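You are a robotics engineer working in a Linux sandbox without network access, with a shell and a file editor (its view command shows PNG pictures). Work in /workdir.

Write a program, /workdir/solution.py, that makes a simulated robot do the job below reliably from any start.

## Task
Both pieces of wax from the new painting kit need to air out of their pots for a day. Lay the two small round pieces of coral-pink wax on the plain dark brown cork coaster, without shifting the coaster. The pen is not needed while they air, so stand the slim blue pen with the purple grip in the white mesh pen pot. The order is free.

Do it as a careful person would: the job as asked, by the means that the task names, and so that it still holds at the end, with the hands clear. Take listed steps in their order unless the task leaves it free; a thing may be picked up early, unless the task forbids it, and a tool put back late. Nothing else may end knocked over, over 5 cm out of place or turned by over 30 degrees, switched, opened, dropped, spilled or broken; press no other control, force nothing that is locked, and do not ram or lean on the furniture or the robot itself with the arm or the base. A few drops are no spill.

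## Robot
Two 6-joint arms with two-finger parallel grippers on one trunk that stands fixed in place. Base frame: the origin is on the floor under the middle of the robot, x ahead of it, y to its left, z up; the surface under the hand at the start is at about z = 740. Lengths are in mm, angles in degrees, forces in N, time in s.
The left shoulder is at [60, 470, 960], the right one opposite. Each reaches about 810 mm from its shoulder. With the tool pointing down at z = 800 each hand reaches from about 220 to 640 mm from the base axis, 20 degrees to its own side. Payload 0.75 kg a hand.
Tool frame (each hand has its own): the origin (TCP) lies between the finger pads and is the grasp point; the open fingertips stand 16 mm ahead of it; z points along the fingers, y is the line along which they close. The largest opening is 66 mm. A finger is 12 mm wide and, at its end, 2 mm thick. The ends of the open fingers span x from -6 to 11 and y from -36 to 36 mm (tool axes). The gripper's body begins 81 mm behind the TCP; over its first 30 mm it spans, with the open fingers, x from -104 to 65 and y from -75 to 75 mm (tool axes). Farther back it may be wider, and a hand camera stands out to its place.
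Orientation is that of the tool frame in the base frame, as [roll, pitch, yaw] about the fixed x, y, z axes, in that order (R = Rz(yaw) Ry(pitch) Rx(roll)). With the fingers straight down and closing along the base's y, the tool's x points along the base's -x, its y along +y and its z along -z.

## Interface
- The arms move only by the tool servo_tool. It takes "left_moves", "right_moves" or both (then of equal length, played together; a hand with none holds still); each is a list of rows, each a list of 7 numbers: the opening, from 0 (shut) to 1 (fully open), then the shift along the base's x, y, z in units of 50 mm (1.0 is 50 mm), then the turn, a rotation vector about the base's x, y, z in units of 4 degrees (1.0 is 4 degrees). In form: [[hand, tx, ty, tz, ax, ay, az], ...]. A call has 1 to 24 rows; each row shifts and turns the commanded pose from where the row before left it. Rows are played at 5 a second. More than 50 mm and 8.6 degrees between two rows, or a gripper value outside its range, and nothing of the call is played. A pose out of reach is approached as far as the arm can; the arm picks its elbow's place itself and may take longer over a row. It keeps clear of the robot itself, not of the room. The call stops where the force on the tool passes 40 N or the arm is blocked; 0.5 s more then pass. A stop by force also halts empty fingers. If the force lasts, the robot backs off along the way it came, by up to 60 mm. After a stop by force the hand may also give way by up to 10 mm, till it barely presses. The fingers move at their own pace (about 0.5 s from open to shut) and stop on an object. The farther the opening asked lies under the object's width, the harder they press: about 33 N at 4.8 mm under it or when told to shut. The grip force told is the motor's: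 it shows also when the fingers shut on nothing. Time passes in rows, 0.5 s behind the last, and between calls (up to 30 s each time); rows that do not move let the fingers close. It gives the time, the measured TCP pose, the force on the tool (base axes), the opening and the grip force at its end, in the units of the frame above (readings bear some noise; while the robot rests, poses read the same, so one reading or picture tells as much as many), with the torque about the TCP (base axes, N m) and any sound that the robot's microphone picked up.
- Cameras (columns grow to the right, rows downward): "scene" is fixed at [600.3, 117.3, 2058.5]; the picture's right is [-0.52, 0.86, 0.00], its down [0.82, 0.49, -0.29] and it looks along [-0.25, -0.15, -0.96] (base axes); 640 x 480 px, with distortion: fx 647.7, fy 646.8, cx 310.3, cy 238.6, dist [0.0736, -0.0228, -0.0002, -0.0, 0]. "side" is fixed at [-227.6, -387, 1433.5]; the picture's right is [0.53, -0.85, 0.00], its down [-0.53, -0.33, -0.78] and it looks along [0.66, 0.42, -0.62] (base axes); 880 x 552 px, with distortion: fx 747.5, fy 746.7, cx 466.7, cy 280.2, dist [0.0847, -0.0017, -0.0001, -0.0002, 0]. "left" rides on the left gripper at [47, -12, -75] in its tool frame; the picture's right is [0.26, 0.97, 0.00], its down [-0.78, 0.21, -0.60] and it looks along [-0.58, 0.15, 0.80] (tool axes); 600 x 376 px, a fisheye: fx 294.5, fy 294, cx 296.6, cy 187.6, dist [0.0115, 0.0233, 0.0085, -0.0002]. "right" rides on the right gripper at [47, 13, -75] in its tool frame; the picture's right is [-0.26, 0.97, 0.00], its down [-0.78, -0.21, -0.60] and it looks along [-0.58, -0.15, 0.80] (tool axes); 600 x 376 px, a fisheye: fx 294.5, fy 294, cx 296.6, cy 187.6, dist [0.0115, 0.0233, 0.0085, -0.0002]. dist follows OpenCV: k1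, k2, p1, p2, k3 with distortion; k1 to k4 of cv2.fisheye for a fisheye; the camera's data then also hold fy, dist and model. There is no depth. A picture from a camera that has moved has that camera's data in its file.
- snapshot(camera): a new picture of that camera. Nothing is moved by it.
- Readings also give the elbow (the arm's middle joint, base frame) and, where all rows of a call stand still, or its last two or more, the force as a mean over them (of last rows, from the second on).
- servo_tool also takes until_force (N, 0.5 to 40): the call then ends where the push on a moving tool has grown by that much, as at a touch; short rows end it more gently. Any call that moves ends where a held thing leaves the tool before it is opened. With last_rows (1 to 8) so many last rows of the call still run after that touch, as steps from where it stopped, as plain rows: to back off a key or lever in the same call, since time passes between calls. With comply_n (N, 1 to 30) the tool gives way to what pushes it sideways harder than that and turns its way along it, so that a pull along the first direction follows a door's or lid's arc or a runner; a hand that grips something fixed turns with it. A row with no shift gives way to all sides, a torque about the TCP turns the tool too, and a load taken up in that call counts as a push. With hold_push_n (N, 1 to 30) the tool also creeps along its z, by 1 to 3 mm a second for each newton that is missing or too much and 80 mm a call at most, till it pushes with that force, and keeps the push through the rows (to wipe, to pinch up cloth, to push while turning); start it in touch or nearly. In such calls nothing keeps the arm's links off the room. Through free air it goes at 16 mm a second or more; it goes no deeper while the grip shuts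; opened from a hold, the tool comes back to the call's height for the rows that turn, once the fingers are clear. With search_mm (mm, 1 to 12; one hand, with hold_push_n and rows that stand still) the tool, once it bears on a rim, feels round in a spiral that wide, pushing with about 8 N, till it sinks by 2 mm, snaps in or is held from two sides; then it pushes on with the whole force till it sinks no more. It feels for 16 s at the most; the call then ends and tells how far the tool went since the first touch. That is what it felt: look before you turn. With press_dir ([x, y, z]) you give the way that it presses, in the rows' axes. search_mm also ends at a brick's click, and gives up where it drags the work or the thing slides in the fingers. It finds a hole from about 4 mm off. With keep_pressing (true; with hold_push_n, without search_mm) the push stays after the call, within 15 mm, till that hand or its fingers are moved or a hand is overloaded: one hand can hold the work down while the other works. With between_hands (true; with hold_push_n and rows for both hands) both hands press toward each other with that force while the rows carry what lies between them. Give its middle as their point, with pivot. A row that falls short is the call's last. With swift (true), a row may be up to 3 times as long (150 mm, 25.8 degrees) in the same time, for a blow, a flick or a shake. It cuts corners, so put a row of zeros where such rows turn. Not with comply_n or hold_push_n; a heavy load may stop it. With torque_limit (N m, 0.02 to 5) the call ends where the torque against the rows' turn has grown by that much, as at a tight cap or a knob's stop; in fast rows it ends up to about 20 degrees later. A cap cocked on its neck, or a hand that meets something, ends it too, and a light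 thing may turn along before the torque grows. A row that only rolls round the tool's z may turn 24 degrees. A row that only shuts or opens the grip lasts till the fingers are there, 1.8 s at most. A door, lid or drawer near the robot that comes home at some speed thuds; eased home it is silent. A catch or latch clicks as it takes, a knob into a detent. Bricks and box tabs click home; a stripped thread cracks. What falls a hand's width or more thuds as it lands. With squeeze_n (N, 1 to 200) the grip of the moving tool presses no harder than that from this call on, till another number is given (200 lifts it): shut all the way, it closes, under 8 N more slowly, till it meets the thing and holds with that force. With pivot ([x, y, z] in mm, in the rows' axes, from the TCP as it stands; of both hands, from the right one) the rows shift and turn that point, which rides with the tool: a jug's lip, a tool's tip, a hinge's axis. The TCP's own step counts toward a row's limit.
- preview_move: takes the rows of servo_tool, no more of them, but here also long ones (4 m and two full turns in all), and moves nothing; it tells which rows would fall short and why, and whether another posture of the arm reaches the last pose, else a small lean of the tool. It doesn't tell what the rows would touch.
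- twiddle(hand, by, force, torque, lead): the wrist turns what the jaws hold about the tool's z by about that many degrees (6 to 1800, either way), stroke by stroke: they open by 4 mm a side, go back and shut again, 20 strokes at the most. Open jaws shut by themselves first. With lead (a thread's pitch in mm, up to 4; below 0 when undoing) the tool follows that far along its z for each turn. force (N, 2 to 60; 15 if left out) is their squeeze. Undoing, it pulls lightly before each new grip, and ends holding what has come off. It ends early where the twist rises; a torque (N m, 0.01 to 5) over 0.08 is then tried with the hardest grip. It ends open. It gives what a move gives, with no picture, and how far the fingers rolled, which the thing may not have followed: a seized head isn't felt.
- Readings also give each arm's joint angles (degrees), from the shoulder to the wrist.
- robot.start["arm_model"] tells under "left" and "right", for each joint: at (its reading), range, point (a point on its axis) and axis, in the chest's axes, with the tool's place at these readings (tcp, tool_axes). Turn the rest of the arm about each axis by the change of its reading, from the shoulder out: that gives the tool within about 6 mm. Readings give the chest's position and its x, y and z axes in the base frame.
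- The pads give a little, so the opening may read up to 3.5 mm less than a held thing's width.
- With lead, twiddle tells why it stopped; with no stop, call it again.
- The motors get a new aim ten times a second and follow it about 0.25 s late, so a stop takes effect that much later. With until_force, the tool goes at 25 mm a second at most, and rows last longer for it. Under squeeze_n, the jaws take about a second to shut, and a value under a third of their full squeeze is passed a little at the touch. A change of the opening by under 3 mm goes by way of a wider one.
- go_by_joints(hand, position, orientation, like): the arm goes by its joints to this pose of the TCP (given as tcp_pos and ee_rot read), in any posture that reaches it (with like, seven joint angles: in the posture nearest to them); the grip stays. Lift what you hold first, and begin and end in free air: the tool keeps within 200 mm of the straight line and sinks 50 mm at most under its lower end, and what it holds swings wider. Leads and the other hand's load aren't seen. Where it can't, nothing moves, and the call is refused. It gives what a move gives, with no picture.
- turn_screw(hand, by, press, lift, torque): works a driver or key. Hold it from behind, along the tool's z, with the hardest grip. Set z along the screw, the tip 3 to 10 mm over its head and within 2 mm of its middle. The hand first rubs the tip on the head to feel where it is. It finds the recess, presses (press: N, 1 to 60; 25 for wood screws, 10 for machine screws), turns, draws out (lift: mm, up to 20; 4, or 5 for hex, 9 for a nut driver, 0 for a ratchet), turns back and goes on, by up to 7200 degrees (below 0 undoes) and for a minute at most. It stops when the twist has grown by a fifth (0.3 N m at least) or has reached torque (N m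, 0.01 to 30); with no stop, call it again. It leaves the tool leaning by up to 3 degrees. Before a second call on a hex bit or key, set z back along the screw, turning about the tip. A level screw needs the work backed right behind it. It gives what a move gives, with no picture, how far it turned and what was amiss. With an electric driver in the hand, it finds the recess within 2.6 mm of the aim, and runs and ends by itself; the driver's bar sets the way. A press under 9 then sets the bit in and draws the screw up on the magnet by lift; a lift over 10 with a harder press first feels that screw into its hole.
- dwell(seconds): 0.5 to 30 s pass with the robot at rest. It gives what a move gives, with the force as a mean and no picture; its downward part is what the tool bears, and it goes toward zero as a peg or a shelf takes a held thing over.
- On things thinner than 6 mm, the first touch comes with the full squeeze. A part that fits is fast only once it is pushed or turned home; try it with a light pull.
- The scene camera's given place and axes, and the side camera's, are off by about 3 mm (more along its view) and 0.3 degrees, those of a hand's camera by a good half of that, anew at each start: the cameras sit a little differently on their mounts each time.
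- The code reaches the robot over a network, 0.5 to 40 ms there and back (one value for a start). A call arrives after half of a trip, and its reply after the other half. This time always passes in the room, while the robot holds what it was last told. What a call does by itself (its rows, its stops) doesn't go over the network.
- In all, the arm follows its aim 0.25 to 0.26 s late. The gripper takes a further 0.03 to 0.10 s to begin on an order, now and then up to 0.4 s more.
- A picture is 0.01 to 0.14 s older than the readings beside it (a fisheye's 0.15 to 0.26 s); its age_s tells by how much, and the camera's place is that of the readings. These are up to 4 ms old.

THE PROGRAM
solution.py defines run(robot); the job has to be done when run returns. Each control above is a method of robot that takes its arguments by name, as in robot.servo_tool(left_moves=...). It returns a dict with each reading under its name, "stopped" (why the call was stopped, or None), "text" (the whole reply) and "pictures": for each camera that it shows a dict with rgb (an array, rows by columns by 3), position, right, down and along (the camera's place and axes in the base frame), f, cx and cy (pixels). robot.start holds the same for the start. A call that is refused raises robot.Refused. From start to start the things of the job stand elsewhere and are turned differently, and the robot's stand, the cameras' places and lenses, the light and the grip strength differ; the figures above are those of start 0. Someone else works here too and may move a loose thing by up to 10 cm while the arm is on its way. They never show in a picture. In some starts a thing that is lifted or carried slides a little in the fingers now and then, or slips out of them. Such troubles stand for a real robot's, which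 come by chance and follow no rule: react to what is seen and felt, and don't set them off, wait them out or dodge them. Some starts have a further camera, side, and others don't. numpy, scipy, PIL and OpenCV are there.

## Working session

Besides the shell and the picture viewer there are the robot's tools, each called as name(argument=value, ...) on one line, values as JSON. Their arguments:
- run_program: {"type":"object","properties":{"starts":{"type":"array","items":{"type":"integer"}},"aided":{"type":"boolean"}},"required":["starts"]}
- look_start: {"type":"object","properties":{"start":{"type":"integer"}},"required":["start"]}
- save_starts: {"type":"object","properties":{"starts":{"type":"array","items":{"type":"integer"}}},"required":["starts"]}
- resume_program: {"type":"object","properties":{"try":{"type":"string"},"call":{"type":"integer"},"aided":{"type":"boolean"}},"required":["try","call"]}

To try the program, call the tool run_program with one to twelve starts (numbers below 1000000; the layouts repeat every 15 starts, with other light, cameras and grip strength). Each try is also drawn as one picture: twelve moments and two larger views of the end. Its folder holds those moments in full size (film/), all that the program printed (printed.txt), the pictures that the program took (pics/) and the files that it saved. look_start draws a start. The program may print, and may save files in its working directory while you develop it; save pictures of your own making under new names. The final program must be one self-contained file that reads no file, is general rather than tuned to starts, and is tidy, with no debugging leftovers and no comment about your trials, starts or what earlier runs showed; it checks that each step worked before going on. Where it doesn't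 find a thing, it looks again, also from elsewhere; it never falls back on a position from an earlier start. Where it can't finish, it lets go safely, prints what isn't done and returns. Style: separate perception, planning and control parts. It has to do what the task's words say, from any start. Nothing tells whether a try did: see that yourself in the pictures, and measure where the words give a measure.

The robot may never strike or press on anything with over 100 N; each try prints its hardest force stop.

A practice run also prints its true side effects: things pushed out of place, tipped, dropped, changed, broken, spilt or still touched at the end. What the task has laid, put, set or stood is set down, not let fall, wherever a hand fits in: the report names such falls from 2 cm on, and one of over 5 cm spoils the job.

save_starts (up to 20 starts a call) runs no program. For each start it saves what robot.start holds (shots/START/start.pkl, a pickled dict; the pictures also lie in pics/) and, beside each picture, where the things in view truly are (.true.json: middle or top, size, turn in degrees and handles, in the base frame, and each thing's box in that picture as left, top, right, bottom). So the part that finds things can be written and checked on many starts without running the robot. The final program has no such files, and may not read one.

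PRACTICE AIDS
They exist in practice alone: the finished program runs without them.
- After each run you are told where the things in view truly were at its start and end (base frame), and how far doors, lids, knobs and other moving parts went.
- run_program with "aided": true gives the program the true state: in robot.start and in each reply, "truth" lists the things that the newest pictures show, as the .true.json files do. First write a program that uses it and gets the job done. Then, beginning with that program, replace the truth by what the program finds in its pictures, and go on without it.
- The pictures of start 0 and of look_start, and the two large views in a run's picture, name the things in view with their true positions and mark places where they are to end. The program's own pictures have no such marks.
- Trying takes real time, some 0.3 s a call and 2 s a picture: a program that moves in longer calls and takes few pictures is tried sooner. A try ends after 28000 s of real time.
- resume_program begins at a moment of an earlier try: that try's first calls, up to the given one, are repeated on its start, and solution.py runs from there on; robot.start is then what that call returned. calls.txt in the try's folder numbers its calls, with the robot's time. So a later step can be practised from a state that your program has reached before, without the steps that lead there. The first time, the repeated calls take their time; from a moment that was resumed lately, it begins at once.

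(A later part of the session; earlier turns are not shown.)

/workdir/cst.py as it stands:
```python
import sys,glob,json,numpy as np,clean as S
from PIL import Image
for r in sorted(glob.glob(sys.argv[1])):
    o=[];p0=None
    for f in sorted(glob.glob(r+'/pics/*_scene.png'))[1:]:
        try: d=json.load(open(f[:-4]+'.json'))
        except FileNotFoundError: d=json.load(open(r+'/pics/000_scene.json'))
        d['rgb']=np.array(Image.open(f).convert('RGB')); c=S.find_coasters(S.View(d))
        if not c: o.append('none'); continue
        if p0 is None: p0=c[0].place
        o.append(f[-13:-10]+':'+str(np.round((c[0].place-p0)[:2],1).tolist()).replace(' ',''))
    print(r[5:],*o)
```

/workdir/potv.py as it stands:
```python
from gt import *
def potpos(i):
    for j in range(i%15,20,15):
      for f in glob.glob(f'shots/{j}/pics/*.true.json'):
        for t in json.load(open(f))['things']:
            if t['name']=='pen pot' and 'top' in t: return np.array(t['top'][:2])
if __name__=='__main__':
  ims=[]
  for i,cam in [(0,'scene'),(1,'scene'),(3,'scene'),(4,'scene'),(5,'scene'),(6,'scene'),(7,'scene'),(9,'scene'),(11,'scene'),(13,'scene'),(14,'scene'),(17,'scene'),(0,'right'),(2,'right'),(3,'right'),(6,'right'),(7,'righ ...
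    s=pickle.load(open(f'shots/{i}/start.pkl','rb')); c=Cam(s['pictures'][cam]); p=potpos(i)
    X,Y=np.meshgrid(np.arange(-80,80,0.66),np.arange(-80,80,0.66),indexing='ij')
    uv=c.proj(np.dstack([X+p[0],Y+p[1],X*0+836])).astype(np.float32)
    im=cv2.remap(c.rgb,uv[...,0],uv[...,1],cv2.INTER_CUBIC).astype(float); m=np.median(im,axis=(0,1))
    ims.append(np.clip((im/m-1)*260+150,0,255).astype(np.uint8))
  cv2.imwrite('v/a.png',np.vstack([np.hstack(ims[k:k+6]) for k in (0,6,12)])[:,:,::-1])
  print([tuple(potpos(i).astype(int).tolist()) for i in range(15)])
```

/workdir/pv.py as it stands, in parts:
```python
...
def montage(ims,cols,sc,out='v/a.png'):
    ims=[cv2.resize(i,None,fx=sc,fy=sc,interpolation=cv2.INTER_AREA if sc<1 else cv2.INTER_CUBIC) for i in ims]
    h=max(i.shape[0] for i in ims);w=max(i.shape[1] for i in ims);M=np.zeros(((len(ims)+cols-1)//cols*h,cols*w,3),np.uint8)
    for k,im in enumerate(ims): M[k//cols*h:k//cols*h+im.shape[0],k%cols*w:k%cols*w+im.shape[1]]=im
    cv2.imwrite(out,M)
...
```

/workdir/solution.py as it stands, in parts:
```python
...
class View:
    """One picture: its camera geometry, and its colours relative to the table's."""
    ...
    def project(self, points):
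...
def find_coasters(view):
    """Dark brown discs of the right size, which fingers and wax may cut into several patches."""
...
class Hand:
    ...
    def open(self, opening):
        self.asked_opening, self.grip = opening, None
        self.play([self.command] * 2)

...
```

run_program(starts=[405,406,407,408,409,410,411,412])

```text
start 405: the program ran to its end; ended at 144 s after 145 calls; force stops 0; side effects: none; picture: runs/027_start405/film.png
truly, at the start (base frame, mm): piece of pink wax middle [420.0, 184.0, 743.0], turned 92.0 degrees; round cork coaster middle [435.0, 30.0, 742.0], turned 42.0 degrees; piece of pink wax middle [373.0, -118.0, 743.0], turned 35.0 degrees; blue drill pen middle [345.0, -235.0, 746.0], turned -121.0 degrees; pen pot top [521.0, -271.0, 744.0], turned -126.0 degrees; pen pot middle [521.0, -271.0, 789.0], turned -126.0 degrees; multi-placer of the blue drill pen middle [314.0, -286.0, 744.0], turned -121.0 degrees; pink drill pen middle [400.0, -450.0, 746.0], turned -90.0 degrees; small glazed dish middle [552.0, -78.0, 748.0], turned -90.0 degrees; lid of the clear wax pot middle [420.0, 250.0, 744.0], turned -90.0 degrees; clear wax pot middle [548.0, 140.0, 747.0], turned -90.0 degrees; white drill tray middle [570.0, 35.0, 745.0], turned -96.0 degrees; multi-placer of the pink drill pen middle [400.0, -510.0, 744.0], turned -90.0 degrees; red flat-backed gem middle [537.0, -493.0, 744.0], turned -90.0 degrees; green flat-backed gem middle [556.0, -496.0, 744.0], turned -90.0 degrees; clear wax pot middle [565.0, 185.0, 747.0], turned -90.0 degrees
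truly, at the end (base frame, mm): piece of pink wax middle [448.0, 43.0, 748.0], turned 48.0 degrees; round cork coaster middle [435.0, 30.0, 742.0], turned 42.0 degrees; piece of pink wax middle [423.0, 18.0, 748.0], turned 84.0 degrees; blue drill pen middle [525.0, -276.0, 799.0], turned 159.0 degrees; pen pot top [521.0, -271.0, 744.0], turned -126.0 degrees; pink drill pen middle [400.0, -450.0, 746.0], turned -90.0 degrees; multi-placer of the pink drill pen middle [400.0, -510.0, 744.0], turned -90.0 degrees; lid of the clear wax pot middle [450.0, 300.0, 744.0], turned -90.0 degrees; lid of the clear wax pot middle [420.0, 250.0, 744.0], turned -90.0 degrees; red flat-backed gem middle [537.0, -493.0, 744.0], turned -90.0 degrees; blue flat-backed gem middle [541.0, -520.0, 744.0], turned -90.0 degrees; yellow flat-backed gem middle [544.0, -547.0, 744.0], turned -90.0 degrees; green drill tray middle [550.0, -520.0, 745.0], turned -82.0 degrees; green flat-backed gem middle [556.0, -496.0, 744.0], turned -90.0 degrees; purple flat-backed gem middle [560.0, -523.0, 744.0], turned -90.0 degrees; sponge middle [575.0, 600.0, 756.0]
truly, parts that move: upper arm of the tweezers turns from 0 (shut) to 3 (open) degrees: -0 at the start, -0 to -0 on the way, -0 at the end
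Done.

start 406: the program ran to its end; ended at 141 s after 144 calls; force stops 0; side effects: none; picture: runs/027_start406/film.png
truly, at the start (base frame, mm): piece of pink wax middle [325.0, 114.0, 743.0], turned 122.0 degrees; round cork coaster middle [422.0, 101.0, 742.0], turned -61.0 degrees; piece of pink wax middle [342.0, -82.0, 743.0], turned 157.0 degrees; blue drill pen middle [276.0, -193.0, 746.0], turned -166.0 degrees; pen pot top [575.0, -232.0, 744.0], turned 15.0 degrees; white drill tray middle [520.0, 85.0, 745.0], turned -96.0 degrees; small glazed dish middle [502.0, -28.0, 748.0], turned -90.0 degrees; clear wax pot middle [498.0, 190.0, 747.0], turned -90.0 degrees; pen pot middle [575.0, -232.0, 789.0], turned 15.0 degrees; pink drill pen middle [350.0, -400.0, 746.0], turned -90.0 degrees; lid of the clear wax pot middle [370.0, 300.0, 744.0], turned -90.0 degrees; clear wax pot middle [515.0, 235.0, 747.0], turned -90.0 degrees; multi-placer of the blue drill pen middle [218.0, -208.0, 744.0], turned -166.0 degrees; red flat-backed gem middle [487.0, -443.0, 744.0], turned -90.0 degrees; multi-placer of the pink drill pen middle [350.0, -460.0, 744.0], turned -90.0 degrees; green flat-backed gem middle [506.0, -446.0, 744.0], turned -90.0 degrees
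truly, at the end (base frame, mm): piece of pink wax middle [406.0, 114.0, 748.0], turned 130.0 degrees; round cork coaster middle [422.0, 101.0, 742.0], turned -61.0 degrees; piece of pink wax middle [434.0, 88.0, 748.0], turned 176.0 degrees; blue drill pen middle [591.0, -238.0, 806.0], turned 159.0 degrees; pen pot top [575.0, -232.0, 744.0], turned 15.0 degrees; multi-placer of the pink drill pen middle [350.0, -460.0, 744.0], turned -90.0 degrees; pink drill pen middle [350.0, -400.0, 746.0], turned -90.0 degrees; lid of the clear wax pot middle [400.0, 350.0, 744.0], turned -90.0 degrees; lid of the clear wax pot middle [370.0, 300.0, 744.0], turned -90.0 degrees; red flat-backed gem middle [487.0, -443.0, 744.0], turned -90.0 degrees; blue flat-backed gem middle [491.0, -470.0, 744.0], turned -90.0 degrees; yellow flat-backed gem middle [494.0, -497.0, 744.0], turned -90.0 degrees; green drill tray middle [500.0, -470.0, 745.0], turned -82.0 degrees; green flat-backed gem middle [506.0, -446.0, 744.0], turned -90.0 degrees; purple flat-backed gem middle [510.0, -473.0, 744.0], turned -90.0 degrees; orange flat-backed gem middle [513.0, -500.0, 744.0], turned -90.0 degrees
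truly, parts that move: upper arm of the tweezers turns from 0 (shut) to 3 (open) degrees: -0 at the start, -0 to -0 on the way, -0 at the end
Done.

start 407: the program ran to its end; ended at 188 s after 183 calls; force stops 0; side effects: none; picture: runs/027_start407/film.png
truly, at the start (base frame, mm): piece of pink wax middle [374.0, 299.0, 743.0], turned 139.0 degrees; round cork coaster middle [411.0, 197.0, 742.0], turned -167.0 degrees; piece of pink wax middle [333.0, -136.0, 743.0], turned 169.0 degrees; blue drill pen middle [345.0, -35.0, 746.0], turned -89.0 degrees; pen pot top [482.0, -118.0, 744.0], turned -9.0 degrees; pen pot middle [482.0, -118.0, 789.0], turned -9.0 degrees; multi-placer of the blue drill pen middle [346.0, -95.0, 744.0], turned -89.0 degrees; small glazed dish middle [502.0, 22.0, 748.0], turned -90.0 degrees; clear wax pot middle [498.0, 240.0, 747.0], turned -90.0 degrees; lid of the clear wax pot middle [370.0, 350.0, 744.0], turned -90.0 degrees; pink drill pen middle [350.0, -350.0, 746.0], turned -90.0 degrees; clear wax pot middle [515.0, 285.0, 747.0], turned -90.0 degrees; white drill tray middle [520.0, 135.0, 745.0], turned -96.0 degrees; lid of the clear wax pot middle [400.0, 400.0, 744.0], turned -90.0 degrees; green flat-backed gem middle [506.0, -396.0, 744.0], turned -90.0 degrees; multi-placer of the pink drill pen middle [350.0, -410.0, 744.0], turned -90.0 degrees
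truly, at the end (base frame, mm): piece of pink wax middle [392.0, 198.0, 748.0], turned 161.0 degrees; round cork coaster middle [411.0, 197.0, 742.0], turned -167.0 degrees; piece of pink wax middle [426.0, 196.0, 748.0], turned 148.0 degrees; blue drill pen middle [481.0, -117.0, 790.0], turned -38.0 degrees; pen pot top [482.0, -118.0, 744.0], turned -9.0 degrees; multi-placer of the pink drill pen middle [350.0, -410.0, 744.0], turned -90.0 degrees; pink drill pen middle [350.0, -350.0, 746.0], turned -90.0 degrees; lid of the clear wax pot middle [400.0, 400.0, 744.0], turned -90.0 degrees; lid of the clear wax pot middle [370.0, 350.0, 744.0], turned -90.0 degrees; green drill tray middle [500.0, -420.0, 745.0], turned -82.0 degrees; gummed plywood gem blank middle [510.0, -545.0, 742.0], turned -90.0 degrees; cream drawstring pouch middle [548.0, 378.0, 753.0]; drum of the roller middle [550.0, -645.0, 755.0], turned to 0.0 degrees (shut 0.0, open 360.0); clear wax pot middle [515.0, 285.0, 747.0], turned -90.0 degrees; sponge middle [525.0, 700.0, 756.0]; clear wax pot middle [498.0, 240.0, 747.0], turned -90.0 degrees
truly, parts that move: drum of the roller turns from 0 (shut) to 360 (open) degrees: 0 at the start, 0 to 0 on the way, 0 at the end; upper arm of the tweezers turns from 0 (shut) to 3 (open) degrees: -0 at the start, -0 to -0 on the way, -0 at the end
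Done.

start 408: the program ran to its end; ended at 250 s after 244 calls; force stops 0; side effects: none; picture: runs/027_start408/film.png
truly, at the start (base frame, mm): piece of pink wax middle [350.0, 218.0, 743.0], turned -154.0 degrees; round cork coaster middle [288.0, 60.0, 742.0], turned -171.0 degrees; piece of pink wax middle [358.0, -68.0, 743.0], turned -125.0 degrees; blue drill pen middle [354.0, -299.0, 746.0], turned -7.0 degrees; pen pot top [473.0, -197.0, 744.0], turned -163.0 degrees; pen pot middle [473.0, -197.0, 789.0], turned -163.0 degrees; multi-placer of the blue drill pen middle [414.0, -306.0, 744.0], turned -7.0 degrees; pink drill pen middle [350.0, -400.0, 746.0], turned -90.0 degrees; red flat-backed gem middle [487.0, -443.0, 744.0], turned -90.0 degrees; small glazed dish middle [502.0, -28.0, 748.0], turned -90.0 degrees; multi-placer of the pink drill pen middle [350.0, -460.0, 744.0], turned -90.0 degrees; green flat-backed gem middle [506.0, -446.0, 744.0], turned -90.0 degrees; blue flat-backed gem middle [491.0, -470.0, 744.0], turned -90.0 degrees; green drill tray middle [500.0, -470.0, 745.0], turned -82.0 degrees; white drill tray middle [520.0, 85.0, 745.0], turned -96.0 degrees; purple flat-backed gem middle [510.0, -473.0, 744.0], turned -90.0 degrees
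truly, at the end (base frame, mm): piece of pink wax middle [301.0, 75.0, 748.0], turned 140.0 degrees; round cork coaster middle [288.0, 60.0, 742.0], turned -172.0 degrees; piece of pink wax middle [276.0, 48.0, 748.0], turned -119.0 degrees; blue drill pen middle [469.0, -195.0, 792.0], turned -61.0 degrees; pen pot top [473.0, -195.0, 744.0], turned -163.0 degrees; multi-placer of the pink drill pen middle [350.0, -460.0, 744.0], turned -90.0 degrees; pink drill pen middle [350.0, -400.0, 746.0], turned -90.0 degrees; lid of the clear wax pot middle [400.0, 350.0, 744.0], turned -90.0 degrees; lid of the clear wax pot middle [370.0, 300.0, 744.0], turned -90.0 degrees; red flat-backed gem middle [487.0, -443.0, 744.0], turned -90.0 degrees; blue flat-backed gem middle [491.0, -470.0, 744.0], turned -90.0 degrees; yellow flat-backed gem middle [494.0, -497.0, 744.0], turned -90.0 degrees; green drill tray middle [500.0, -470.0, 745.0], turned -82.0 degrees; green flat-backed gem middle [506.0, -446.0, 744.0], turned -90.0 degrees; purple flat-backed gem middle [510.0, -473.0, 744.0], turned -90.0 degrees; multi-placer of the blue drill pen middle [486.0, -225.0, 841.0], turned -61.0 degrees
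truly, parts that move: upper arm of the tweezers turns from 0 (shut) to 3 (open) degrees: -0 at the start, -0 to -0 on the way, -0 at the end
Setback with the wax: the wax is not where it was
Setback with the pen: what was held has left the fingers
Parking was cut short: stopped in row 3 (right hand): the held thing left the tool; the commanded pose is now the measured one
Done.

start 409: the program ran to its end; ended at 185 s after 190 calls; force stops 0; side effects: none; picture: runs/027_start409/film.png
truly, at the start (base frame, mm): piece of pink wax middle [304.0, 285.0, 743.0], turned 120.0 degrees; round cork coaster middle [411.0, 265.0, 742.0], turned -64.0 degrees; piece of pink wax middle [277.0, 40.0, 743.0], turned 41.0 degrees; blue drill pen middle [385.0, -56.0, 746.0], turned -137.0 degrees; pen pot top [592.0, -134.0, 744.0], turned 77.0 degrees; clear wax pot middle [498.0, 290.0, 747.0], turned -90.0 degrees; clear wax pot middle [515.0, 335.0, 747.0], turned -90.0 degrees; lid of the clear wax pot middle [370.0, 400.0, 744.0], turned -90.0 degrees; white drill tray middle [520.0, 185.0, 745.0], turned -96.0 degrees; multi-placer of the blue drill pen middle [341.0, -97.0, 744.0], turned -137.0 degrees; lid of the clear wax pot middle [400.0, 450.0, 744.0], turned -90.0 degrees; cream drawstring pouch middle [548.0, 428.0, 753.0]; long drawstring middle [588.0, 359.0, 747.0]; short drawstring middle [619.0, 390.0, 757.0]; small glazed dish middle [502.0, 72.0, 748.0], turned -90.0 degrees; pink drill pen middle [350.0, -300.0, 746.0], turned -90.0 degrees
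truly, at the end (base frame, mm): piece of pink wax middle [423.0, 253.0, 748.0], turned 173.0 degrees; round cork coaster middle [411.0, 265.0, 742.0], turned -64.0 degrees; piece of pink wax middle [395.0, 277.0, 748.0], turned 28.0 degrees; blue drill pen middle [596.0, -129.0, 799.0], turned -135.0 degrees; pen pot top [592.0, -134.0, 744.0], turned 77.0 degrees; lid of the clear wax pot middle [370.0, 400.0, 744.0], turned -90.0 degrees; lid of the clear wax pot middle [400.0, 450.0, 744.0], turned -90.0 degrees; multi-placer of the pink drill pen middle [350.0, -360.0, 744.0], turned -90.0 degrees; pink drill pen middle [350.0, -300.0, 746.0], turned -90.0 degrees; yellow flat-backed gem middle [494.0, -397.0, 744.0], turned -90.0 degrees; blue flat-backed gem middle [491.0, -370.0, 744.0], turned -90.0 degrees; gummed plywood gem blank middle [510.0, -495.0, 742.0], turned -90.0 degrees; orange flat-backed gem middle [513.0, -400.0, 744.0], turned -90.0 degrees; green drill tray middle [500.0, -370.0, 745.0], turned -82.0 degrees; red flat-backed gem middle [487.0, -343.0, 744.0], turned -90.0 degrees; purple flat-backed gem middle [510.0, -373.0, 744.0], turned -90.0 degrees
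truly, parts that move: upper arm of the tweezers turns from 0 (shut) to 3 (open) degrees: -0 at the start, -0 to -0 on the way, -0 at the end
Done.

start 410: the program ran to its end; ended at 187 s after 188 calls; force stops 0; side effects: none; picture: runs/027_start410/film.png
truly, at the start (base frame, mm): piece of pink wax middle [484.0, 287.0, 743.0], turned -114.0 degrees; round cork coaster middle [370.0, 129.0, 742.0], turned 172.0 degrees; piece of pink wax middle [405.0, -82.0, 743.0], turned -9.0 degrees; blue drill pen middle [290.0, -161.0, 746.0], turned -147.0 degrees; pen pot top [541.0, -220.0, 744.0], turned 107.0 degrees; pen pot middle [541.0, -220.0, 789.0], turned 107.0 degrees; multi-placer of the blue drill pen middle [239.0, -194.0, 743.0], turned -147.0 degrees; pink drill pen middle [400.0, -350.0, 746.0], turned -90.0 degrees; clear wax pot middle [548.0, 240.0, 747.0], turned -90.0 degrees; lid of the clear wax pot middle [420.0, 350.0, 744.0], turned -90.0 degrees; white drill tray middle [570.0, 135.0, 745.0], turned -96.0 degrees; clear wax pot middle [565.0, 285.0, 747.0], turned -90.0 degrees; small glazed dish middle [552.0, 22.0, 748.0], turned -90.0 degrees; multi-placer of the pink drill pen middle [400.0, -410.0, 744.0], turned -90.0 degrees; lid of the clear wax pot middle [450.0, 400.0, 744.0], turned -90.0 degrees; red flat-backed gem middle [537.0, -393.0, 744.0], turned -90.0 degrees
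truly, at the end (base frame, mm): piece of pink wax middle [352.0, 141.0, 748.0], turned -138.0 degrees; round cork coaster middle [370.0, 129.0, 742.0], turned 172.0 degrees; piece of pink wax middle [384.0, 119.0, 748.0], turned -72.0 degrees; blue drill pen middle [542.0, -214.0, 799.0], turned -101.0 degrees; pen pot top [541.0, -220.0, 744.0], turned 107.0 degrees; multi-placer of the pink drill pen middle [400.0, -410.0, 744.0], turned -90.0 degrees; pink drill pen middle [400.0, -350.0, 746.0], turned -90.0 degrees; lid of the clear wax pot middle [450.0, 400.0, 744.0], turned -90.0 degrees; lid of the clear wax pot middle [420.0, 350.0, 744.0], turned -90.0 degrees; blue flat-backed gem middle [541.0, -420.0, 744.0], turned -90.0 degrees; yellow flat-backed gem middle [544.0, -447.0, 744.0], turned -90.0 degrees; red flat-backed gem middle [537.0, -393.0, 744.0], turned -90.0 degrees; green drill tray middle [550.0, -420.0, 745.0], turned -82.0 degrees; purple flat-backed gem middle [560.0, -423.0, 744.0], turned -90.0 degrees; orange flat-backed gem middle [563.0, -450.0, 744.0], turned -90.0 degrees; green flat-backed gem middle [556.0, -396.0, 744.0], turned -90.0 degrees
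truly, parts that move: upper arm of the tweezers turns from 0 (shut) to 3 (open) degrees: -0 at the start, -0 to -0 on the way, -0 at the end
Done.

start 411: the program ran to its end; ended at 137 s after 137 calls; force stops 0; side effects: none; picture: runs/027_start411/film.png
truly, at the start (base frame, mm): piece of pink wax middle [382.0, 267.0, 743.0], turned 158.0 degrees; round cork coaster middle [320.0, 139.0, 742.0], turned -117.0 degrees; piece of pink wax middle [300.0, -26.0, 743.0], turned -8.0 degrees; blue drill pen middle [266.0, -163.0, 746.0], turned -122.0 degrees; pen pot top [498.0, -201.0, 744.0], turned 1.0 degrees; pen pot middle [498.0, -201.0, 789.0], turned 1.0 degrees; multi-placer of the blue drill pen middle [234.0, -214.0, 744.0], turned -122.0 degrees; small glazed dish middle [452.0, 22.0, 748.0], turned -90.0 degrees; pink drill pen middle [300.0, -350.0, 746.0], turned -90.0 degrees; red flat-backed gem middle [437.0, -393.0, 744.0], turned -90.0 degrees; green flat-backed gem middle [456.0, -396.0, 744.0], turned -90.0 degrees; clear wax pot middle [448.0, 240.0, 747.0], turned -90.0 degrees; white drill tray middle [470.0, 135.0, 745.0], turned -96.0 degrees; lid of the clear wax pot middle [320.0, 350.0, 744.0], turned -90.0 degrees; blue flat-backed gem middle [441.0, -420.0, 744.0], turned -90.0 degrees; green drill tray middle [450.0, -420.0, 745.0], turned -82.0 degrees
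truly, at the end (base frame, mm): piece of pink wax middle [308.0, 158.0, 748.0], turned 123.0 degrees; round cork coaster middle [320.0, 139.0, 742.0], turned -117.0 degrees; piece of pink wax middle [328.0, 127.0, 748.0], turned 5.0 degrees; blue drill pen middle [514.0, -204.0, 806.0], turned 166.0 degrees; pen pot top [498.0, -201.0, 744.0], turned 1.0 degrees; multi-placer of the pink drill pen middle [300.0, -410.0, 744.0], turned -90.0 degrees; lid of the clear wax pot middle [350.0, 400.0, 744.0], turned -90.0 degrees; pink drill pen middle [300.0, -350.0, 746.0], turned -90.0 degrees; lid of the clear wax pot middle [320.0, 350.0, 744.0], turned -90.0 degrees; yellow flat-backed gem middle [444.0, -447.0, 744.0], turned -90.0 degrees; blue flat-backed gem middle [441.0, -420.0, 744.0], turned -90.0 degrees; red flat-backed gem middle [437.0, -393.0, 744.0], turned -90.0 degrees; green drill tray middle [450.0, -420.0, 745.0], turned -82.0 degrees; purple flat-backed gem middle [460.0, -423.0, 744.0], turned -90.0 degrees; orange flat-backed gem middle [463.0, -450.0, 744.0], turned -90.0 degrees; green flat-backed gem middle [456.0, -396.0, 744.0], turned -90.0 degrees
truly, parts that move: upper arm of the tweezers turns from 0 (shut) to 3 (open) degrees: -0 at the start, -0 to -0 on the way, -0 at the end
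Done.

start 412: the program ran to its end; ended at 211 s after 206 calls; force stops 0; side effects: none; picture: runs/027_start412/film.png
truly, at the start (base frame, mm): piece of pink wax middle [300.0, 204.0, 743.0], turned -133.0 degrees; round cork coaster middle [418.0, 185.0, 742.0], turned -147.0 degrees; piece of pink wax middle [441.0, -34.0, 743.0], turned -49.0 degrees; blue drill pen middle [325.0, -125.0, 746.0], turned 145.0 degrees; pen pot top [497.0, -163.0, 744.0], turned 173.0 degrees; multi-placer of the blue drill pen middle [276.0, -91.0, 744.0], turned 145.0 degrees; pen pot middle [497.0, -163.0, 789.0], turned 173.0 degrees; pink drill pen middle [350.0, -300.0, 746.0], turned -90.0 degrees; small glazed dish middle [502.0, 72.0, 748.0], turned -90.0 degrees; white drill tray middle [520.0, 185.0, 745.0], turned -96.0 degrees; clear wax pot middle [498.0, 290.0, 747.0], turned -90.0 degrees; multi-placer of the pink drill pen middle [350.0, -360.0, 744.0], turned -90.0 degrees; lid of the clear wax pot middle [370.0, 400.0, 744.0], turned -90.0 degrees; clear wax pot middle [515.0, 335.0, 747.0], turned -90.0 degrees; green flat-backed gem middle [506.0, -346.0, 744.0], turned -90.0 degrees; blue flat-backed gem middle [491.0, -370.0, 744.0], turned -90.0 degrees
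truly, at the end (base frame, mm): piece of pink wax middle [404.0, 185.0, 748.0], turned -79.0 degrees; round cork coaster middle [418.0, 185.0, 742.0], turned -147.0 degrees; piece of pink wax middle [436.0, 184.0, 748.0], turned 24.0 degrees; blue drill pen middle [512.0, -167.0, 805.0], turned 170.0 degrees; pen pot top [497.0, -163.0, 744.0], turned 173.0 degrees; lid of the clear wax pot middle [370.0, 400.0, 744.0], turned -90.0 degrees; lid of the clear wax pot middle [400.0, 450.0, 744.0], turned -90.0 degrees; multi-placer of the pink drill pen middle [350.0, -360.0, 744.0], turned -90.0 degrees; pink drill pen middle [350.0, -300.0, 746.0], turned -90.0 degrees; yellow flat-backed gem middle [494.0, -397.0, 744.0], turned -90.0 degrees; gummed plywood gem blank middle [510.0, -495.0, 742.0], turned -90.0 degrees; cream drawstring pouch middle [548.0, 428.0, 753.0]; blue flat-backed gem middle [491.0, -370.0, 744.0], turned -90.0 degrees; orange flat-backed gem middle [513.0, -400.0, 744.0], turned -90.0 degrees; green drill tray middle [500.0, -370.0, 745.0], turned -82.0 degrees; clear wax pot middle [515.0, 335.0, 747.0], turned -90.0 degrees
truly, parts that move: upper arm of the tweezers turns from 0 (shut) to 3 (open) degrees: -0 at the start, -0 to -0 on the way, -0 at the end
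Done.
```

```bash
cd /workdir && md5sum solution.py runs/027_start408/solution.py && python3 cst.py 'runs/027_*'
```

```text
db99b5ce53ea8dfc0313ec8ea3809414  solution.py
db99b5ce53ea8dfc0313ec8ea3809414  runs/027_start408/solution.py
027_start405 005:[0.0,0.0] 058:[-0.0,0.1] 103:[-0.2,0.1] 166:[0.0,0.1]
027_start406 004:[0.0,0.0] 057:[0.3,-0.1] 106:[0.2,-0.1] 166:[0.2,-0.2]
027_start407 005:[0.0,0.0] 052:[0.1,0.1] 102:[-0.1,-0.0] 149:[0.0,-0.1] 210:[0.1,0.0]
027_start408 005:[0.0,0.0] 020:[0.1,0.1] 072:[0.1,-0.1] 118:[-0.1,-0.1] 182:[0.1,-0.1] 211:[-0.0,-0.2] 274:[0.1,-0.2]
027_start409 004:[0.0,0.0] 057:[0.3,0.0] 109:[0.2,0.1] 158:[0.1,0.1] 216:[0.2,-0.0]
027_start410 006:[0.0,0.0] 051:[0.1,-0.1] 101:[0.2,-0.3] 156:[-0.3,0.1] 215:[-0.4,0.1]
027_start411 004:[0.0,0.0] 049:[-0.1,-0.0] 096:[0.0,0.0] 158:[0.0,0.1]
027_start412 004:[0.0,0.0] 084:[0.1,-0.0] 131:[0.3,-0.1] 175:[0.3,-0.0] 234:[0.3,-0.1]
```

View /workdir/runs/027_start408/film.png

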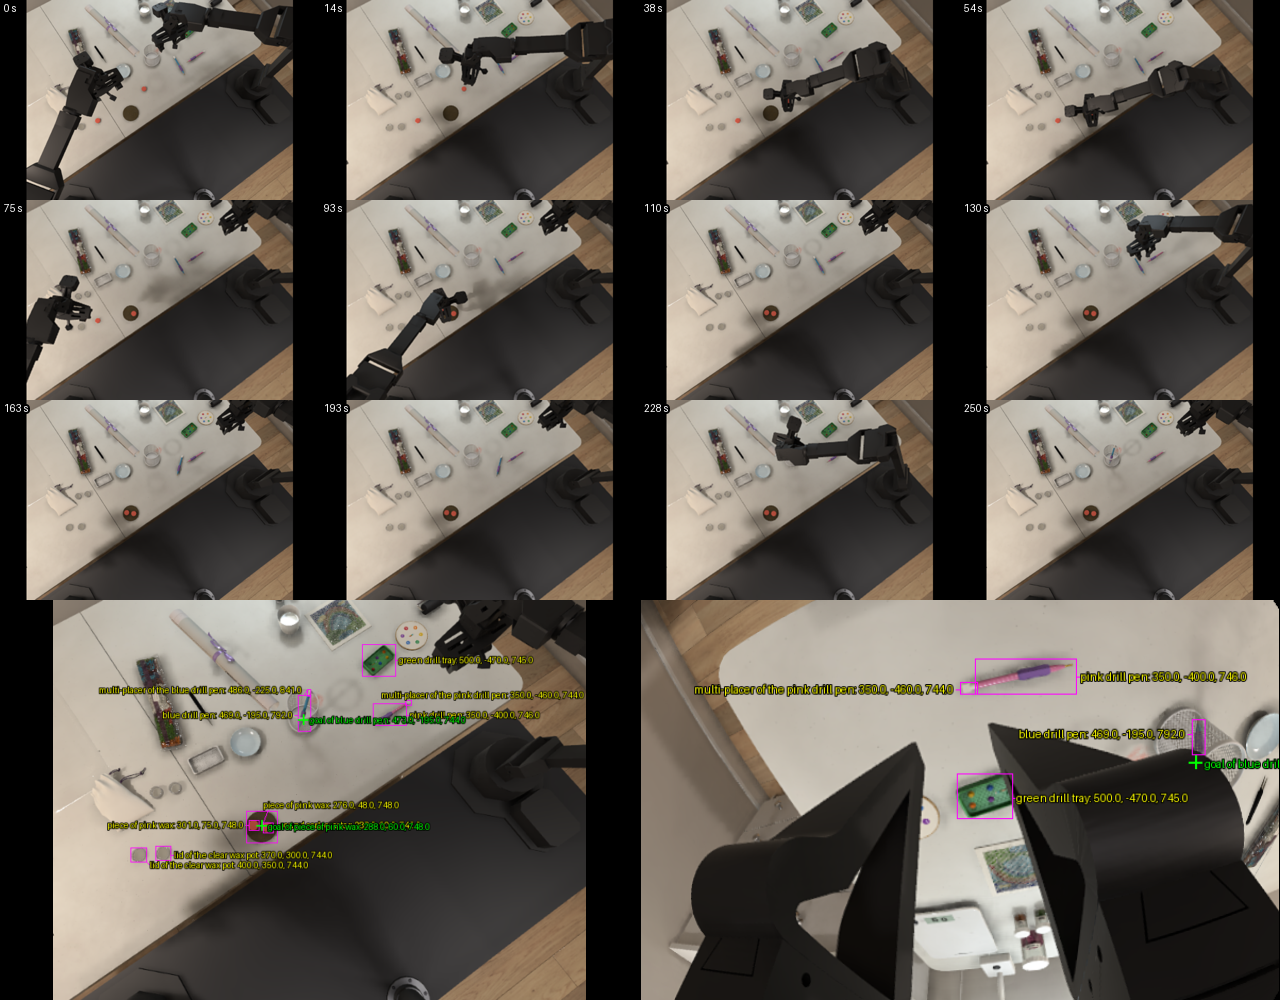

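run_program(starts=[413,414,415,416,417,418,419])

```text
start 413: the program ran to its end; ended at 184 s after 185 calls; force stops 0; side effects: none; picture: runs/028_start413/film.png
truly, at the start (base frame, mm): piece of pink wax middle [333.0, 220.0, 743.0], turned 56.0 degrees; round cork coaster middle [331.0, 104.0, 742.0], turned -7.0 degrees; piece of pink wax middle [325.0, -29.0, 743.0], turned 69.0 degrees; blue drill pen middle [318.0, -166.0, 746.0], turned 84.0 degrees; pen pot top [437.0, -195.0, 744.0], turned -46.0 degrees; pen pot middle [437.0, -195.0, 789.0], turned -46.0 degrees; white drill tray middle [470.0, 135.0, 745.0], turned -96.0 degrees; small glazed dish middle [452.0, 22.0, 748.0], turned -90.0 degrees; green flat-backed gem middle [456.0, -396.0, 744.0], turned -90.0 degrees; red flat-backed gem middle [437.0, -393.0, 744.0], turned -90.0 degrees; clear wax pot middle [448.0, 240.0, 747.0], turned -90.0 degrees; purple flat-backed gem middle [460.0, -423.0, 744.0], turned -90.0 degrees; green drill tray middle [450.0, -420.0, 745.0], turned -82.0 degrees; blue flat-backed gem middle [441.0, -420.0, 744.0], turned -90.0 degrees; orange flat-backed gem middle [463.0, -450.0, 744.0], turned -90.0 degrees; yellow flat-backed gem middle [444.0, -447.0, 744.0], turned -90.0 degrees
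truly, at the end (base frame, mm): piece of pink wax middle [315.0, 117.0, 748.0], turned 43.0 degrees; round cork coaster middle [331.0, 104.0, 742.0], turned -7.0 degrees; piece of pink wax middle [347.0, 94.0, 748.0], turned 77.0 degrees; blue drill pen middle [438.0, -193.0, 790.0], turned -50.0 degrees; pen pot top [437.0, -195.0, 744.0], turned -46.0 degrees; multi-placer of the pink drill pen middle [300.0, -410.0, 744.0], turned -90.0 degrees; lid of the clear wax pot middle [350.0, 400.0, 744.0], turned -90.0 degrees; pink drill pen middle [300.0, -350.0, 746.0], turned -90.0 degrees; lid of the clear wax pot middle [320.0, 350.0, 744.0], turned -90.0 degrees; yellow flat-backed gem middle [444.0, -447.0, 744.0], turned -90.0 degrees; blue flat-backed gem middle [441.0, -420.0, 744.0], turned -90.0 degrees; red flat-backed gem middle [437.0, -393.0, 744.0], turned -90.0 degrees; green drill tray middle [450.0, -420.0, 745.0], turned -82.0 degrees; orange flat-backed gem middle [463.0, -450.0, 744.0], turned -90.0 degrees; purple flat-backed gem middle [460.0, -423.0, 744.0], turned -90.0 degrees; green flat-backed gem middle [456.0, -396.0, 744.0], turned -90.0 degrees
truly, parts that move: upper arm of the tweezers turns from 0 (shut) to 3 (open) degrees: -0 at the start, -0 to -0 on the way, -0 at the end
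Setback with the wax: the wax is not where it was
Done.

start 414: the program ran to its end; ended at 184 s after 191 calls; force stops 0; side effects: none; picture: runs/028_start414/film.png
truly, at the start (base frame, mm): piece of pink wax middle [414.0, 154.0, 743.0], turned 128.0 degrees; round cork coaster middle [368.0, 39.0, 742.0], turned -150.0 degrees; piece of pink wax middle [372.0, -130.0, 743.0], turned 70.0 degrees; blue drill pen middle [358.0, -239.0, 746.0], turned 74.0 degrees; pen pot top [558.0, -252.0, 744.0], turned 151.0 degrees; white drill tray middle [520.0, 85.0, 745.0], turned -96.0 degrees; small glazed dish middle [502.0, -28.0, 748.0], turned -90.0 degrees; clear wax pot middle [498.0, 190.0, 747.0], turned -90.0 degrees; clear wax pot middle [515.0, 235.0, 747.0], turned -90.0 degrees; multi-placer of the blue drill pen middle [374.0, -181.0, 744.0], turned 74.0 degrees; lid of the clear wax pot middle [370.0, 300.0, 744.0], turned -90.0 degrees; pen pot middle [558.0, -252.0, 789.0], turned 151.0 degrees; long drawstring middle [588.0, 259.0, 747.0]; black pointed tweezers middle [657.0, 20.0, 740.0], turned -90.0 degrees; upper arm of the tweezers middle [670.0, 20.0, 743.0], turned to -0.0 degrees (shut 0.0, open 3.0); pink drill pen middle [350.0, -400.0, 746.0], turned -90.0 degrees
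truly, at the end (base frame, mm): piece of pink wax middle [381.0, 53.0, 748.0], turned 40.0 degrees; round cork coaster middle [368.0, 39.0, 742.0], turned -150.0 degrees; piece of pink wax middle [355.0, 29.0, 748.0], turned 67.0 degrees; blue drill pen middle [566.0, -264.0, 797.0], turned -46.0 degrees; pen pot top [557.0, -252.0, 744.0], turned 151.0 degrees; multi-placer of the pink drill pen middle [350.0, -460.0, 744.0], turned -90.0 degrees; pink drill pen middle [350.0, -400.0, 746.0], turned -90.0 degrees; lid of the clear wax pot middle [400.0, 350.0, 744.0], turned -90.0 degrees; lid of the clear wax pot middle [370.0, 300.0, 744.0], turned -90.0 degrees; red flat-backed gem middle [487.0, -443.0, 744.0], turned -90.0 degrees; blue flat-backed gem middle [491.0, -470.0, 744.0], turned -90.0 degrees; yellow flat-backed gem middle [494.0, -497.0, 744.0], turned -90.0 degrees; green drill tray middle [500.0, -470.0, 745.0], turned -82.0 degrees; green flat-backed gem middle [506.0, -446.0, 744.0], turned -90.0 degrees; purple flat-backed gem middle [510.0, -473.0, 744.0], turned -90.0 degrees; orange flat-backed gem middle [513.0, -500.0, 744.0], turned -90.0 degrees
truly, parts that move: upper arm of the tweezers turns from 0 (shut) to 3 (open) degrees: -0 at the start, -0 to -0 on the way, -0 at the end
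Done.

start 415: the program ran to its end; ended at 193 s after 209 calls; force stops 0; side effects: none; picture: runs/028_start415/film.png
truly, at the start (base frame, mm): piece of pink wax middle [431.0, 140.0, 743.0], turned 88.0 degrees; round cork coaster middle [467.0, 38.0, 742.0], turned -101.0 degrees; piece of pink wax middle [351.0, -42.0, 743.0], turned -47.0 degrees; blue drill pen middle [310.0, -176.0, 746.0], turned -12.0 degrees; pen pot top [644.0, -288.0, 744.0], turned -76.0 degrees; clear wax pot middle [548.0, 140.0, 747.0], turned -90.0 degrees; lid of the clear wax pot middle [420.0, 250.0, 744.0], turned -90.0 degrees; white drill tray middle [570.0, 35.0, 745.0], turned -96.0 degrees; clear wax pot middle [565.0, 185.0, 747.0], turned -90.0 degrees; lid of the clear wax pot middle [450.0, 300.0, 744.0], turned -90.0 degrees; small glazed dish middle [552.0, -78.0, 748.0], turned -90.0 degrees; multi-placer of the blue drill pen middle [369.0, -189.0, 744.0], turned -12.0 degrees; cream drawstring pouch middle [598.0, 278.0, 753.0]; long drawstring middle [638.0, 209.0, 747.0]; short drawstring middle [669.0, 239.0, 757.0]; pink drill pen middle [400.0, -450.0, 746.0], turned -90.0 degrees
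truly, at the end (base frame, mm): piece of pink wax middle [489.0, 35.0, 748.0], turned 128.0 degrees; round cork coaster middle [467.0, 38.0, 742.0], turned -101.0 degrees; piece of pink wax middle [452.0, 39.0, 748.0], turned -34.0 degrees; blue drill pen middle [642.0, -288.0, 790.0], turned -16.0 degrees; pen pot top [644.0, -288.0, 744.0], turned -76.0 degrees; pink drill pen middle [400.0, -450.0, 746.0], turned -90.0 degrees; multi-placer of the pink drill pen middle [400.0, -510.0, 744.0], turned -90.0 degrees; lid of the clear wax pot middle [450.0, 300.0, 744.0], turned -90.0 degrees; red flat-backed gem middle [537.0, -493.0, 744.0], turned -90.0 degrees; blue flat-backed gem middle [540.0, -520.0, 744.0], turned -90.0 degrees; green drill tray middle [550.0, -520.0, 745.0], turned -82.0 degrees; yellow flat-backed gem middle [544.0, -547.0, 744.0], turned -90.0 degrees; lid of the clear wax pot middle [420.0, 250.0, 744.0], turned -90.0 degrees; green flat-backed gem middle [556.0, -496.0, 744.0], turned -90.0 degrees; purple flat-backed gem middle [559.0, -523.0, 744.0], turned -90.0 degrees; orange flat-backed gem middle [563.0, -550.0, 744.0], turned -90.0 degrees
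truly, parts that move: upper arm of the tweezers turns from 0 (shut) to 3 (open) degrees: -0 at the start, -0 to -0 on the way, -0 at the end
Done.

start 416: the program ran to its end; ended at 217 s after 211 calls; force stops 0; side effects: none; picture: runs/028_start416/film.png
truly, at the start (base frame, mm): piece of pink wax middle [483.0, 245.0, 743.0], turned -41.0 degrees; round cork coaster middle [383.0, 101.0, 742.0], turned 39.0 degrees; piece of pink wax middle [357.0, -45.0, 743.0], turned 11.0 degrees; blue drill pen middle [307.0, -174.0, 746.0], turned 86.0 degrees; pen pot top [682.0, -186.0, 744.0], turned -118.0 degrees; multi-placer of the blue drill pen middle [311.0, -114.0, 744.0], turned 86.0 degrees; lid of the clear wax pot middle [420.0, 350.0, 744.0], turned -90.0 degrees; pink drill pen middle [400.0, -350.0, 746.0], turned -90.0 degrees; clear wax pot middle [548.0, 240.0, 747.0], turned -90.0 degrees; white drill tray middle [570.0, 135.0, 745.0], turned -96.0 degrees; small glazed dish middle [552.0, 22.0, 748.0], turned -90.0 degrees; clear wax pot middle [565.0, 285.0, 747.0], turned -90.0 degrees; lid of the clear wax pot middle [450.0, 400.0, 744.0], turned -90.0 degrees; multi-placer of the pink drill pen middle [400.0, -410.0, 744.0], turned -90.0 degrees; pen pot middle [682.0, -186.0, 789.0], turned -118.0 degrees; cream drawstring pouch middle [598.0, 378.0, 753.0]
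truly, at the end (base frame, mm): piece of pink wax middle [371.0, 112.0, 748.0], turned -53.0 degrees; round cork coaster middle [383.0, 101.0, 742.0], turned 39.0 degrees; piece of pink wax middle [397.0, 86.0, 748.0], turned 51.0 degrees; blue drill pen middle [681.0, -184.0, 790.0], turned -2.0 degrees; pen pot top [682.0, -186.0, 744.0], turned -118.0 degrees; multi-placer of the pink drill pen middle [400.0, -410.0, 744.0], turned -90.0 degrees; pink drill pen middle [400.0, -350.0, 746.0], turned -90.0 degrees; lid of the clear wax pot middle [450.0, 400.0, 744.0], turned -90.0 degrees; lid of the clear wax pot middle [420.0, 350.0, 744.0], turned -90.0 degrees; green drill tray middle [550.0, -420.0, 745.0], turned -82.0 degrees; purple flat-backed gem middle [560.0, -423.0, 744.0], turned -90.0 degrees; green flat-backed gem middle [556.0, -396.0, 744.0], turned -90.0 degrees; gummed plywood gem blank middle [560.0, -545.0, 742.0], turned -90.0 degrees; cream drawstring pouch middle [598.0, 378.0, 753.0]; clear wax pot middle [565.0, 285.0, 747.0], turned -90.0 degrees; clear wax pot middle [548.0, 240.0, 747.0], turned -90.0 degrees
truly, parts that move: upper arm of the tweezers turns from 0 (shut) to 3 (open) degrees: -0 at the start, -0 to -0 on the way, -0 at the end
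Setback with the wax: the wax is not where it was
Setback with the pen: the pen doesn't sit as it was gripped
Done.

start 417: the program ran to its end; ended at 229 s after 233 calls; force stops 0; side effects: none; picture: runs/028_start417/film.png
truly, at the start (base frame, mm): piece of pink wax middle [395.0, 142.0, 743.0], turned -27.0 degrees; round cork coaster middle [306.0, 160.0, 742.0], turned 7.0 degrees; piece of pink wax middle [429.0, -39.0, 743.0], turned -160.0 degrees; blue drill pen middle [324.0, -121.0, 746.0], turned -155.0 degrees; pen pot top [528.0, -165.0, 744.0], turned -159.0 degrees; pen pot middle [528.0, -165.0, 789.0], turned -159.0 degrees; pink drill pen middle [350.0, -300.0, 746.0], turned -90.0 degrees; multi-placer of the blue drill pen middle [270.0, -147.0, 744.0], turned -155.0 degrees; multi-placer of the pink drill pen middle [350.0, -360.0, 744.0], turned -90.0 degrees; green drill tray middle [500.0, -370.0, 745.0], turned -82.0 degrees; yellow flat-backed gem middle [494.0, -397.0, 744.0], turned -90.0 degrees; orange flat-backed gem middle [513.0, -400.0, 744.0], turned -90.0 degrees; small glazed dish middle [502.0, 72.0, 748.0], turned -90.0 degrees; white drill tray middle [520.0, 185.0, 745.0], turned -96.0 degrees; clear wax pot middle [498.0, 290.0, 747.0], turned -90.0 degrees; finished mini painting middle [670.0, -350.0, 742.0], turned -90.0 degrees
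truly, at the end (base frame, mm): piece of pink wax middle [292.0, 174.0, 748.0], turned -35.0 degrees; round cork coaster middle [306.0, 160.0, 742.0], turned 7.0 degrees; piece of pink wax middle [319.0, 147.0, 748.0], turned -135.0 degrees; blue drill pen middle [543.0, -166.0, 806.0], turned 167.0 degrees; pen pot top [528.0, -165.0, 744.0], turned -159.0 degrees; lid of the clear wax pot middle [370.0, 400.0, 744.0], turned -90.0 degrees; lid of the clear wax pot middle [400.0, 450.0, 744.0], turned -90.0 degrees; multi-placer of the pink drill pen middle [350.0, -360.0, 744.0], turned -90.0 degrees; pink drill pen middle [350.0, -300.0, 746.0], turned -90.0 degrees; yellow flat-backed gem middle [494.0, -397.0, 744.0], turned -90.0 degrees; gummed plywood gem blank middle [510.0, -495.0, 742.0], turned -90.0 degrees; blue flat-backed gem middle [491.0, -370.0, 744.0], turned -90.0 degrees; orange flat-backed gem middle [513.0, -400.0, 744.0], turned -90.0 degrees; green drill tray middle [500.0, -370.0, 745.0], turned -82.0 degrees; red flat-backed gem middle [487.0, -343.0, 744.0], turned -90.0 degrees; purple flat-backed gem middle [510.0, -373.0, 744.0], turned -90.0 degrees
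truly, parts that move: upper arm of the tweezers turns from 0 (shut) to 3 (open) degrees: -0 at the start, -0 to -0 on the way, -0 at the end
Setback with the pen: what was held has left the fingers
Done.

start 418: the program ran to its end; ended at 145 s after 142 calls; force stops 0; side effects: none; picture: runs/028_start418/film.png
truly, at the start (base frame, mm): piece of pink wax middle [406.0, 253.0, 743.0], turned -31.0 degrees; round cork coaster middle [335.0, 137.0, 742.0], turned -145.0 degrees; piece of pink wax middle [394.0, 39.0, 743.0], turned -159.0 degrees; blue drill pen middle [400.0, -92.0, 746.0], turned 66.0 degrees; pen pot top [547.0, -165.0, 744.0], turned -120.0 degrees; clear wax pot middle [498.0, 290.0, 747.0], turned -90.0 degrees; multi-placer of the blue drill pen middle [424.0, -37.0, 744.0], turned 66.0 degrees; clear wax pot middle [515.0, 335.0, 747.0], turned -90.0 degrees; white drill tray middle [520.0, 185.0, 745.0], turned -96.0 degrees; lid of the clear wax pot middle [370.0, 400.0, 744.0], turned -90.0 degrees; lid of the clear wax pot middle [400.0, 450.0, 744.0], turned -90.0 degrees; pen pot middle [547.0, -165.0, 789.0], turned -120.0 degrees; small glazed dish middle [502.0, 72.0, 748.0], turned -90.0 degrees; long drawstring middle [588.0, 359.0, 747.0]; cream drawstring pouch middle [548.0, 428.0, 753.0]; pink drill pen middle [350.0, -300.0, 746.0], turned -90.0 degrees
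truly, at the end (base frame, mm): piece of pink wax middle [317.0, 152.0, 748.0], turned -44.0 degrees; round cork coaster middle [335.0, 137.0, 742.0], turned -145.0 degrees; piece of pink wax middle [345.0, 126.0, 748.0], turned -158.0 degrees; blue drill pen middle [552.0, -169.0, 799.0], turned 152.0 degrees; pen pot top [547.0, -165.0, 744.0], turned -120.0 degrees; lid of the clear wax pot middle [370.0, 400.0, 744.0], turned -90.0 degrees; lid of the clear wax pot middle [400.0, 450.0, 744.0], turned -90.0 degrees; multi-placer of the pink drill pen middle [350.0, -360.0, 744.0], turned -90.0 degrees; pink drill pen middle [350.0, -300.0, 746.0], turned -90.0 degrees; yellow flat-backed gem middle [494.0, -397.0, 744.0], turned -90.0 degrees; gummed plywood gem blank middle [510.0, -495.0, 742.0], turned -90.0 degrees; blue flat-backed gem middle [491.0, -370.0, 744.0], turned -90.0 degrees; orange flat-backed gem middle [513.0, -400.0, 744.0], turned -90.0 degrees; green drill tray middle [500.0, -370.0, 745.0], turned -82.0 degrees; red flat-backed gem middle [487.0, -343.0, 744.0], turned -90.0 degrees; purple flat-backed gem middle [510.0, -373.0, 744.0], turned -90.0 degrees
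truly, parts that move: upper arm of the tweezers turns from 0 (shut) to 3 (open) degrees: -0 at the start, -0 to -0 on the way, -0 at the end
Done.

start 419: the program ran to its end; ended at 146 s after 148 calls; force stops 0; side effects: none; picture: runs/028_start419/film.png
truly, at the start (base frame, mm): piece of pink wax middle [305.0, 185.0, 743.0], turned -117.0 degrees; round cork coaster middle [385.0, 172.0, 742.0], turned 91.0 degrees; piece of pink wax middle [286.0, 30.0, 743.0], turned 10.0 degrees; blue drill pen middle [286.0, -229.0, 746.0], turned 96.0 degrees; pen pot top [517.0, -208.0, 744.0], turned -69.0 degrees; multi-placer of the blue drill pen middle [280.0, -169.0, 744.0], turned 96.0 degrees; pen pot middle [517.0, -208.0, 789.0], turned -69.0 degrees; white drill tray middle [520.0, 135.0, 745.0], turned -96.0 degrees; clear wax pot middle [498.0, 240.0, 747.0], turned -90.0 degrees; small glazed dish middle [502.0, 22.0, 748.0], turned -90.0 degrees; lid of the clear wax pot middle [370.0, 350.0, 744.0], turned -90.0 degrees; pink drill pen middle [350.0, -350.0, 746.0], turned -90.0 degrees; clear wax pot middle [515.0, 285.0, 747.0], turned -90.0 degrees; lid of the clear wax pot middle [400.0, 400.0, 744.0], turned -90.0 degrees; multi-placer of the pink drill pen middle [350.0, -410.0, 744.0], turned -90.0 degrees; long drawstring middle [588.0, 309.0, 747.0]
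truly, at the end (base frame, mm): piece of pink wax middle [396.0, 160.0, 748.0], turned -154.0 degrees; round cork coaster middle [385.0, 172.0, 742.0], turned 91.0 degrees; piece of pink wax middle [372.0, 187.0, 748.0], turned 31.0 degrees; blue drill pen middle [518.0, -206.0, 790.0], turned -43.0 degrees; pen pot top [517.0, -208.0, 744.0], turned -69.0 degrees; multi-placer of the pink drill pen middle [350.0, -410.0, 744.0], turned -90.0 degrees; pink drill pen middle [350.0, -350.0, 746.0], turned -90.0 degrees; lid of the clear wax pot middle [400.0, 400.0, 744.0], turned -90.0 degrees; lid of the clear wax pot middle [370.0, 350.0, 744.0], turned -90.0 degrees; yellow flat-backed gem middle [494.0, -447.0, 744.0], turned -90.0 degrees; blue flat-backed gem middle [491.0, -420.0, 744.0], turned -90.0 degrees; red flat-backed gem middle [487.0, -393.0, 744.0], turned -90.0 degrees; green drill tray middle [500.0, -420.0, 745.0], turned -82.0 degrees; purple flat-backed gem middle [510.0, -423.0, 744.0], turned -90.0 degrees; green flat-backed gem middle [506.0, -396.0, 744.0], turned -90.0 degrees; gummed plywood gem blank middle [510.0, -545.0, 742.0], turned -90.0 degrees
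truly, parts that move: upper arm of the tweezers turns from 0 (shut) to 3 (open) degrees: -0 at the start, -0 to -0 on the way, -0 at the end
Done.
```

```bash
cd /workdir && md5sum solution.py runs/028_start419/solution.py && python3 cst.py 'runs/028_*' | awk '{print $1,$NF}' && python3 - <<'E'
import glob,json,re,numpy as np,cv2,clean as S,pv
from PIL import Image
from potv import potpos
ims=[]
for r in sorted(glob.glob('runs/02[78]_*')):
    n=int(re.search(r'start(\d+)',r)[1]); f=sorted(glob.glob(r+'/pics/*_scene.png'))[-1]
    try: d=json.load(open(f[:-4]+'.json'))
    except FileNotFoundError: d=json.load(open(r+'/pics/000_scene.json'))
    d['rgb']=np.array(Image.open(f).convert('RGB')); v=S.View(d); row=[]
    for p in (S.find_coasters(v)[0].place,np.append(potpos(n%15),790)):
        u=v.project(p).astype(int); row.append(cv2.resize(d['rgb'][u[1]-34:u[1]+34,u[0]-34:u[0]+34,::-1],(128,128),interpolation=cv2.INTER_CUBIC))
    im=np.hstack(row).copy(); cv2.putText(im,str(n),(2,14),0,0.5,(0,0,255),1); ims.append(im)
pv.montage(ims,5,1.0)
E
```

```text
db99b5ce53ea8dfc0313ec8ea3809414  solution.py
db99b5ce53ea8dfc0313ec8ea3809414  runs/028_start419/solution.py
028_start413 211:[-0.1,0.1]
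028_start414 219:[0.1,0.1]
028_start415 236:[0.3,0.1]
028_start416 240:[0.1,-0.2]
028_start417 264:[0.0,0.1]
028_start418 164:[-0.2,0.2]
028_start419 171:[-0.7,0.6]
```

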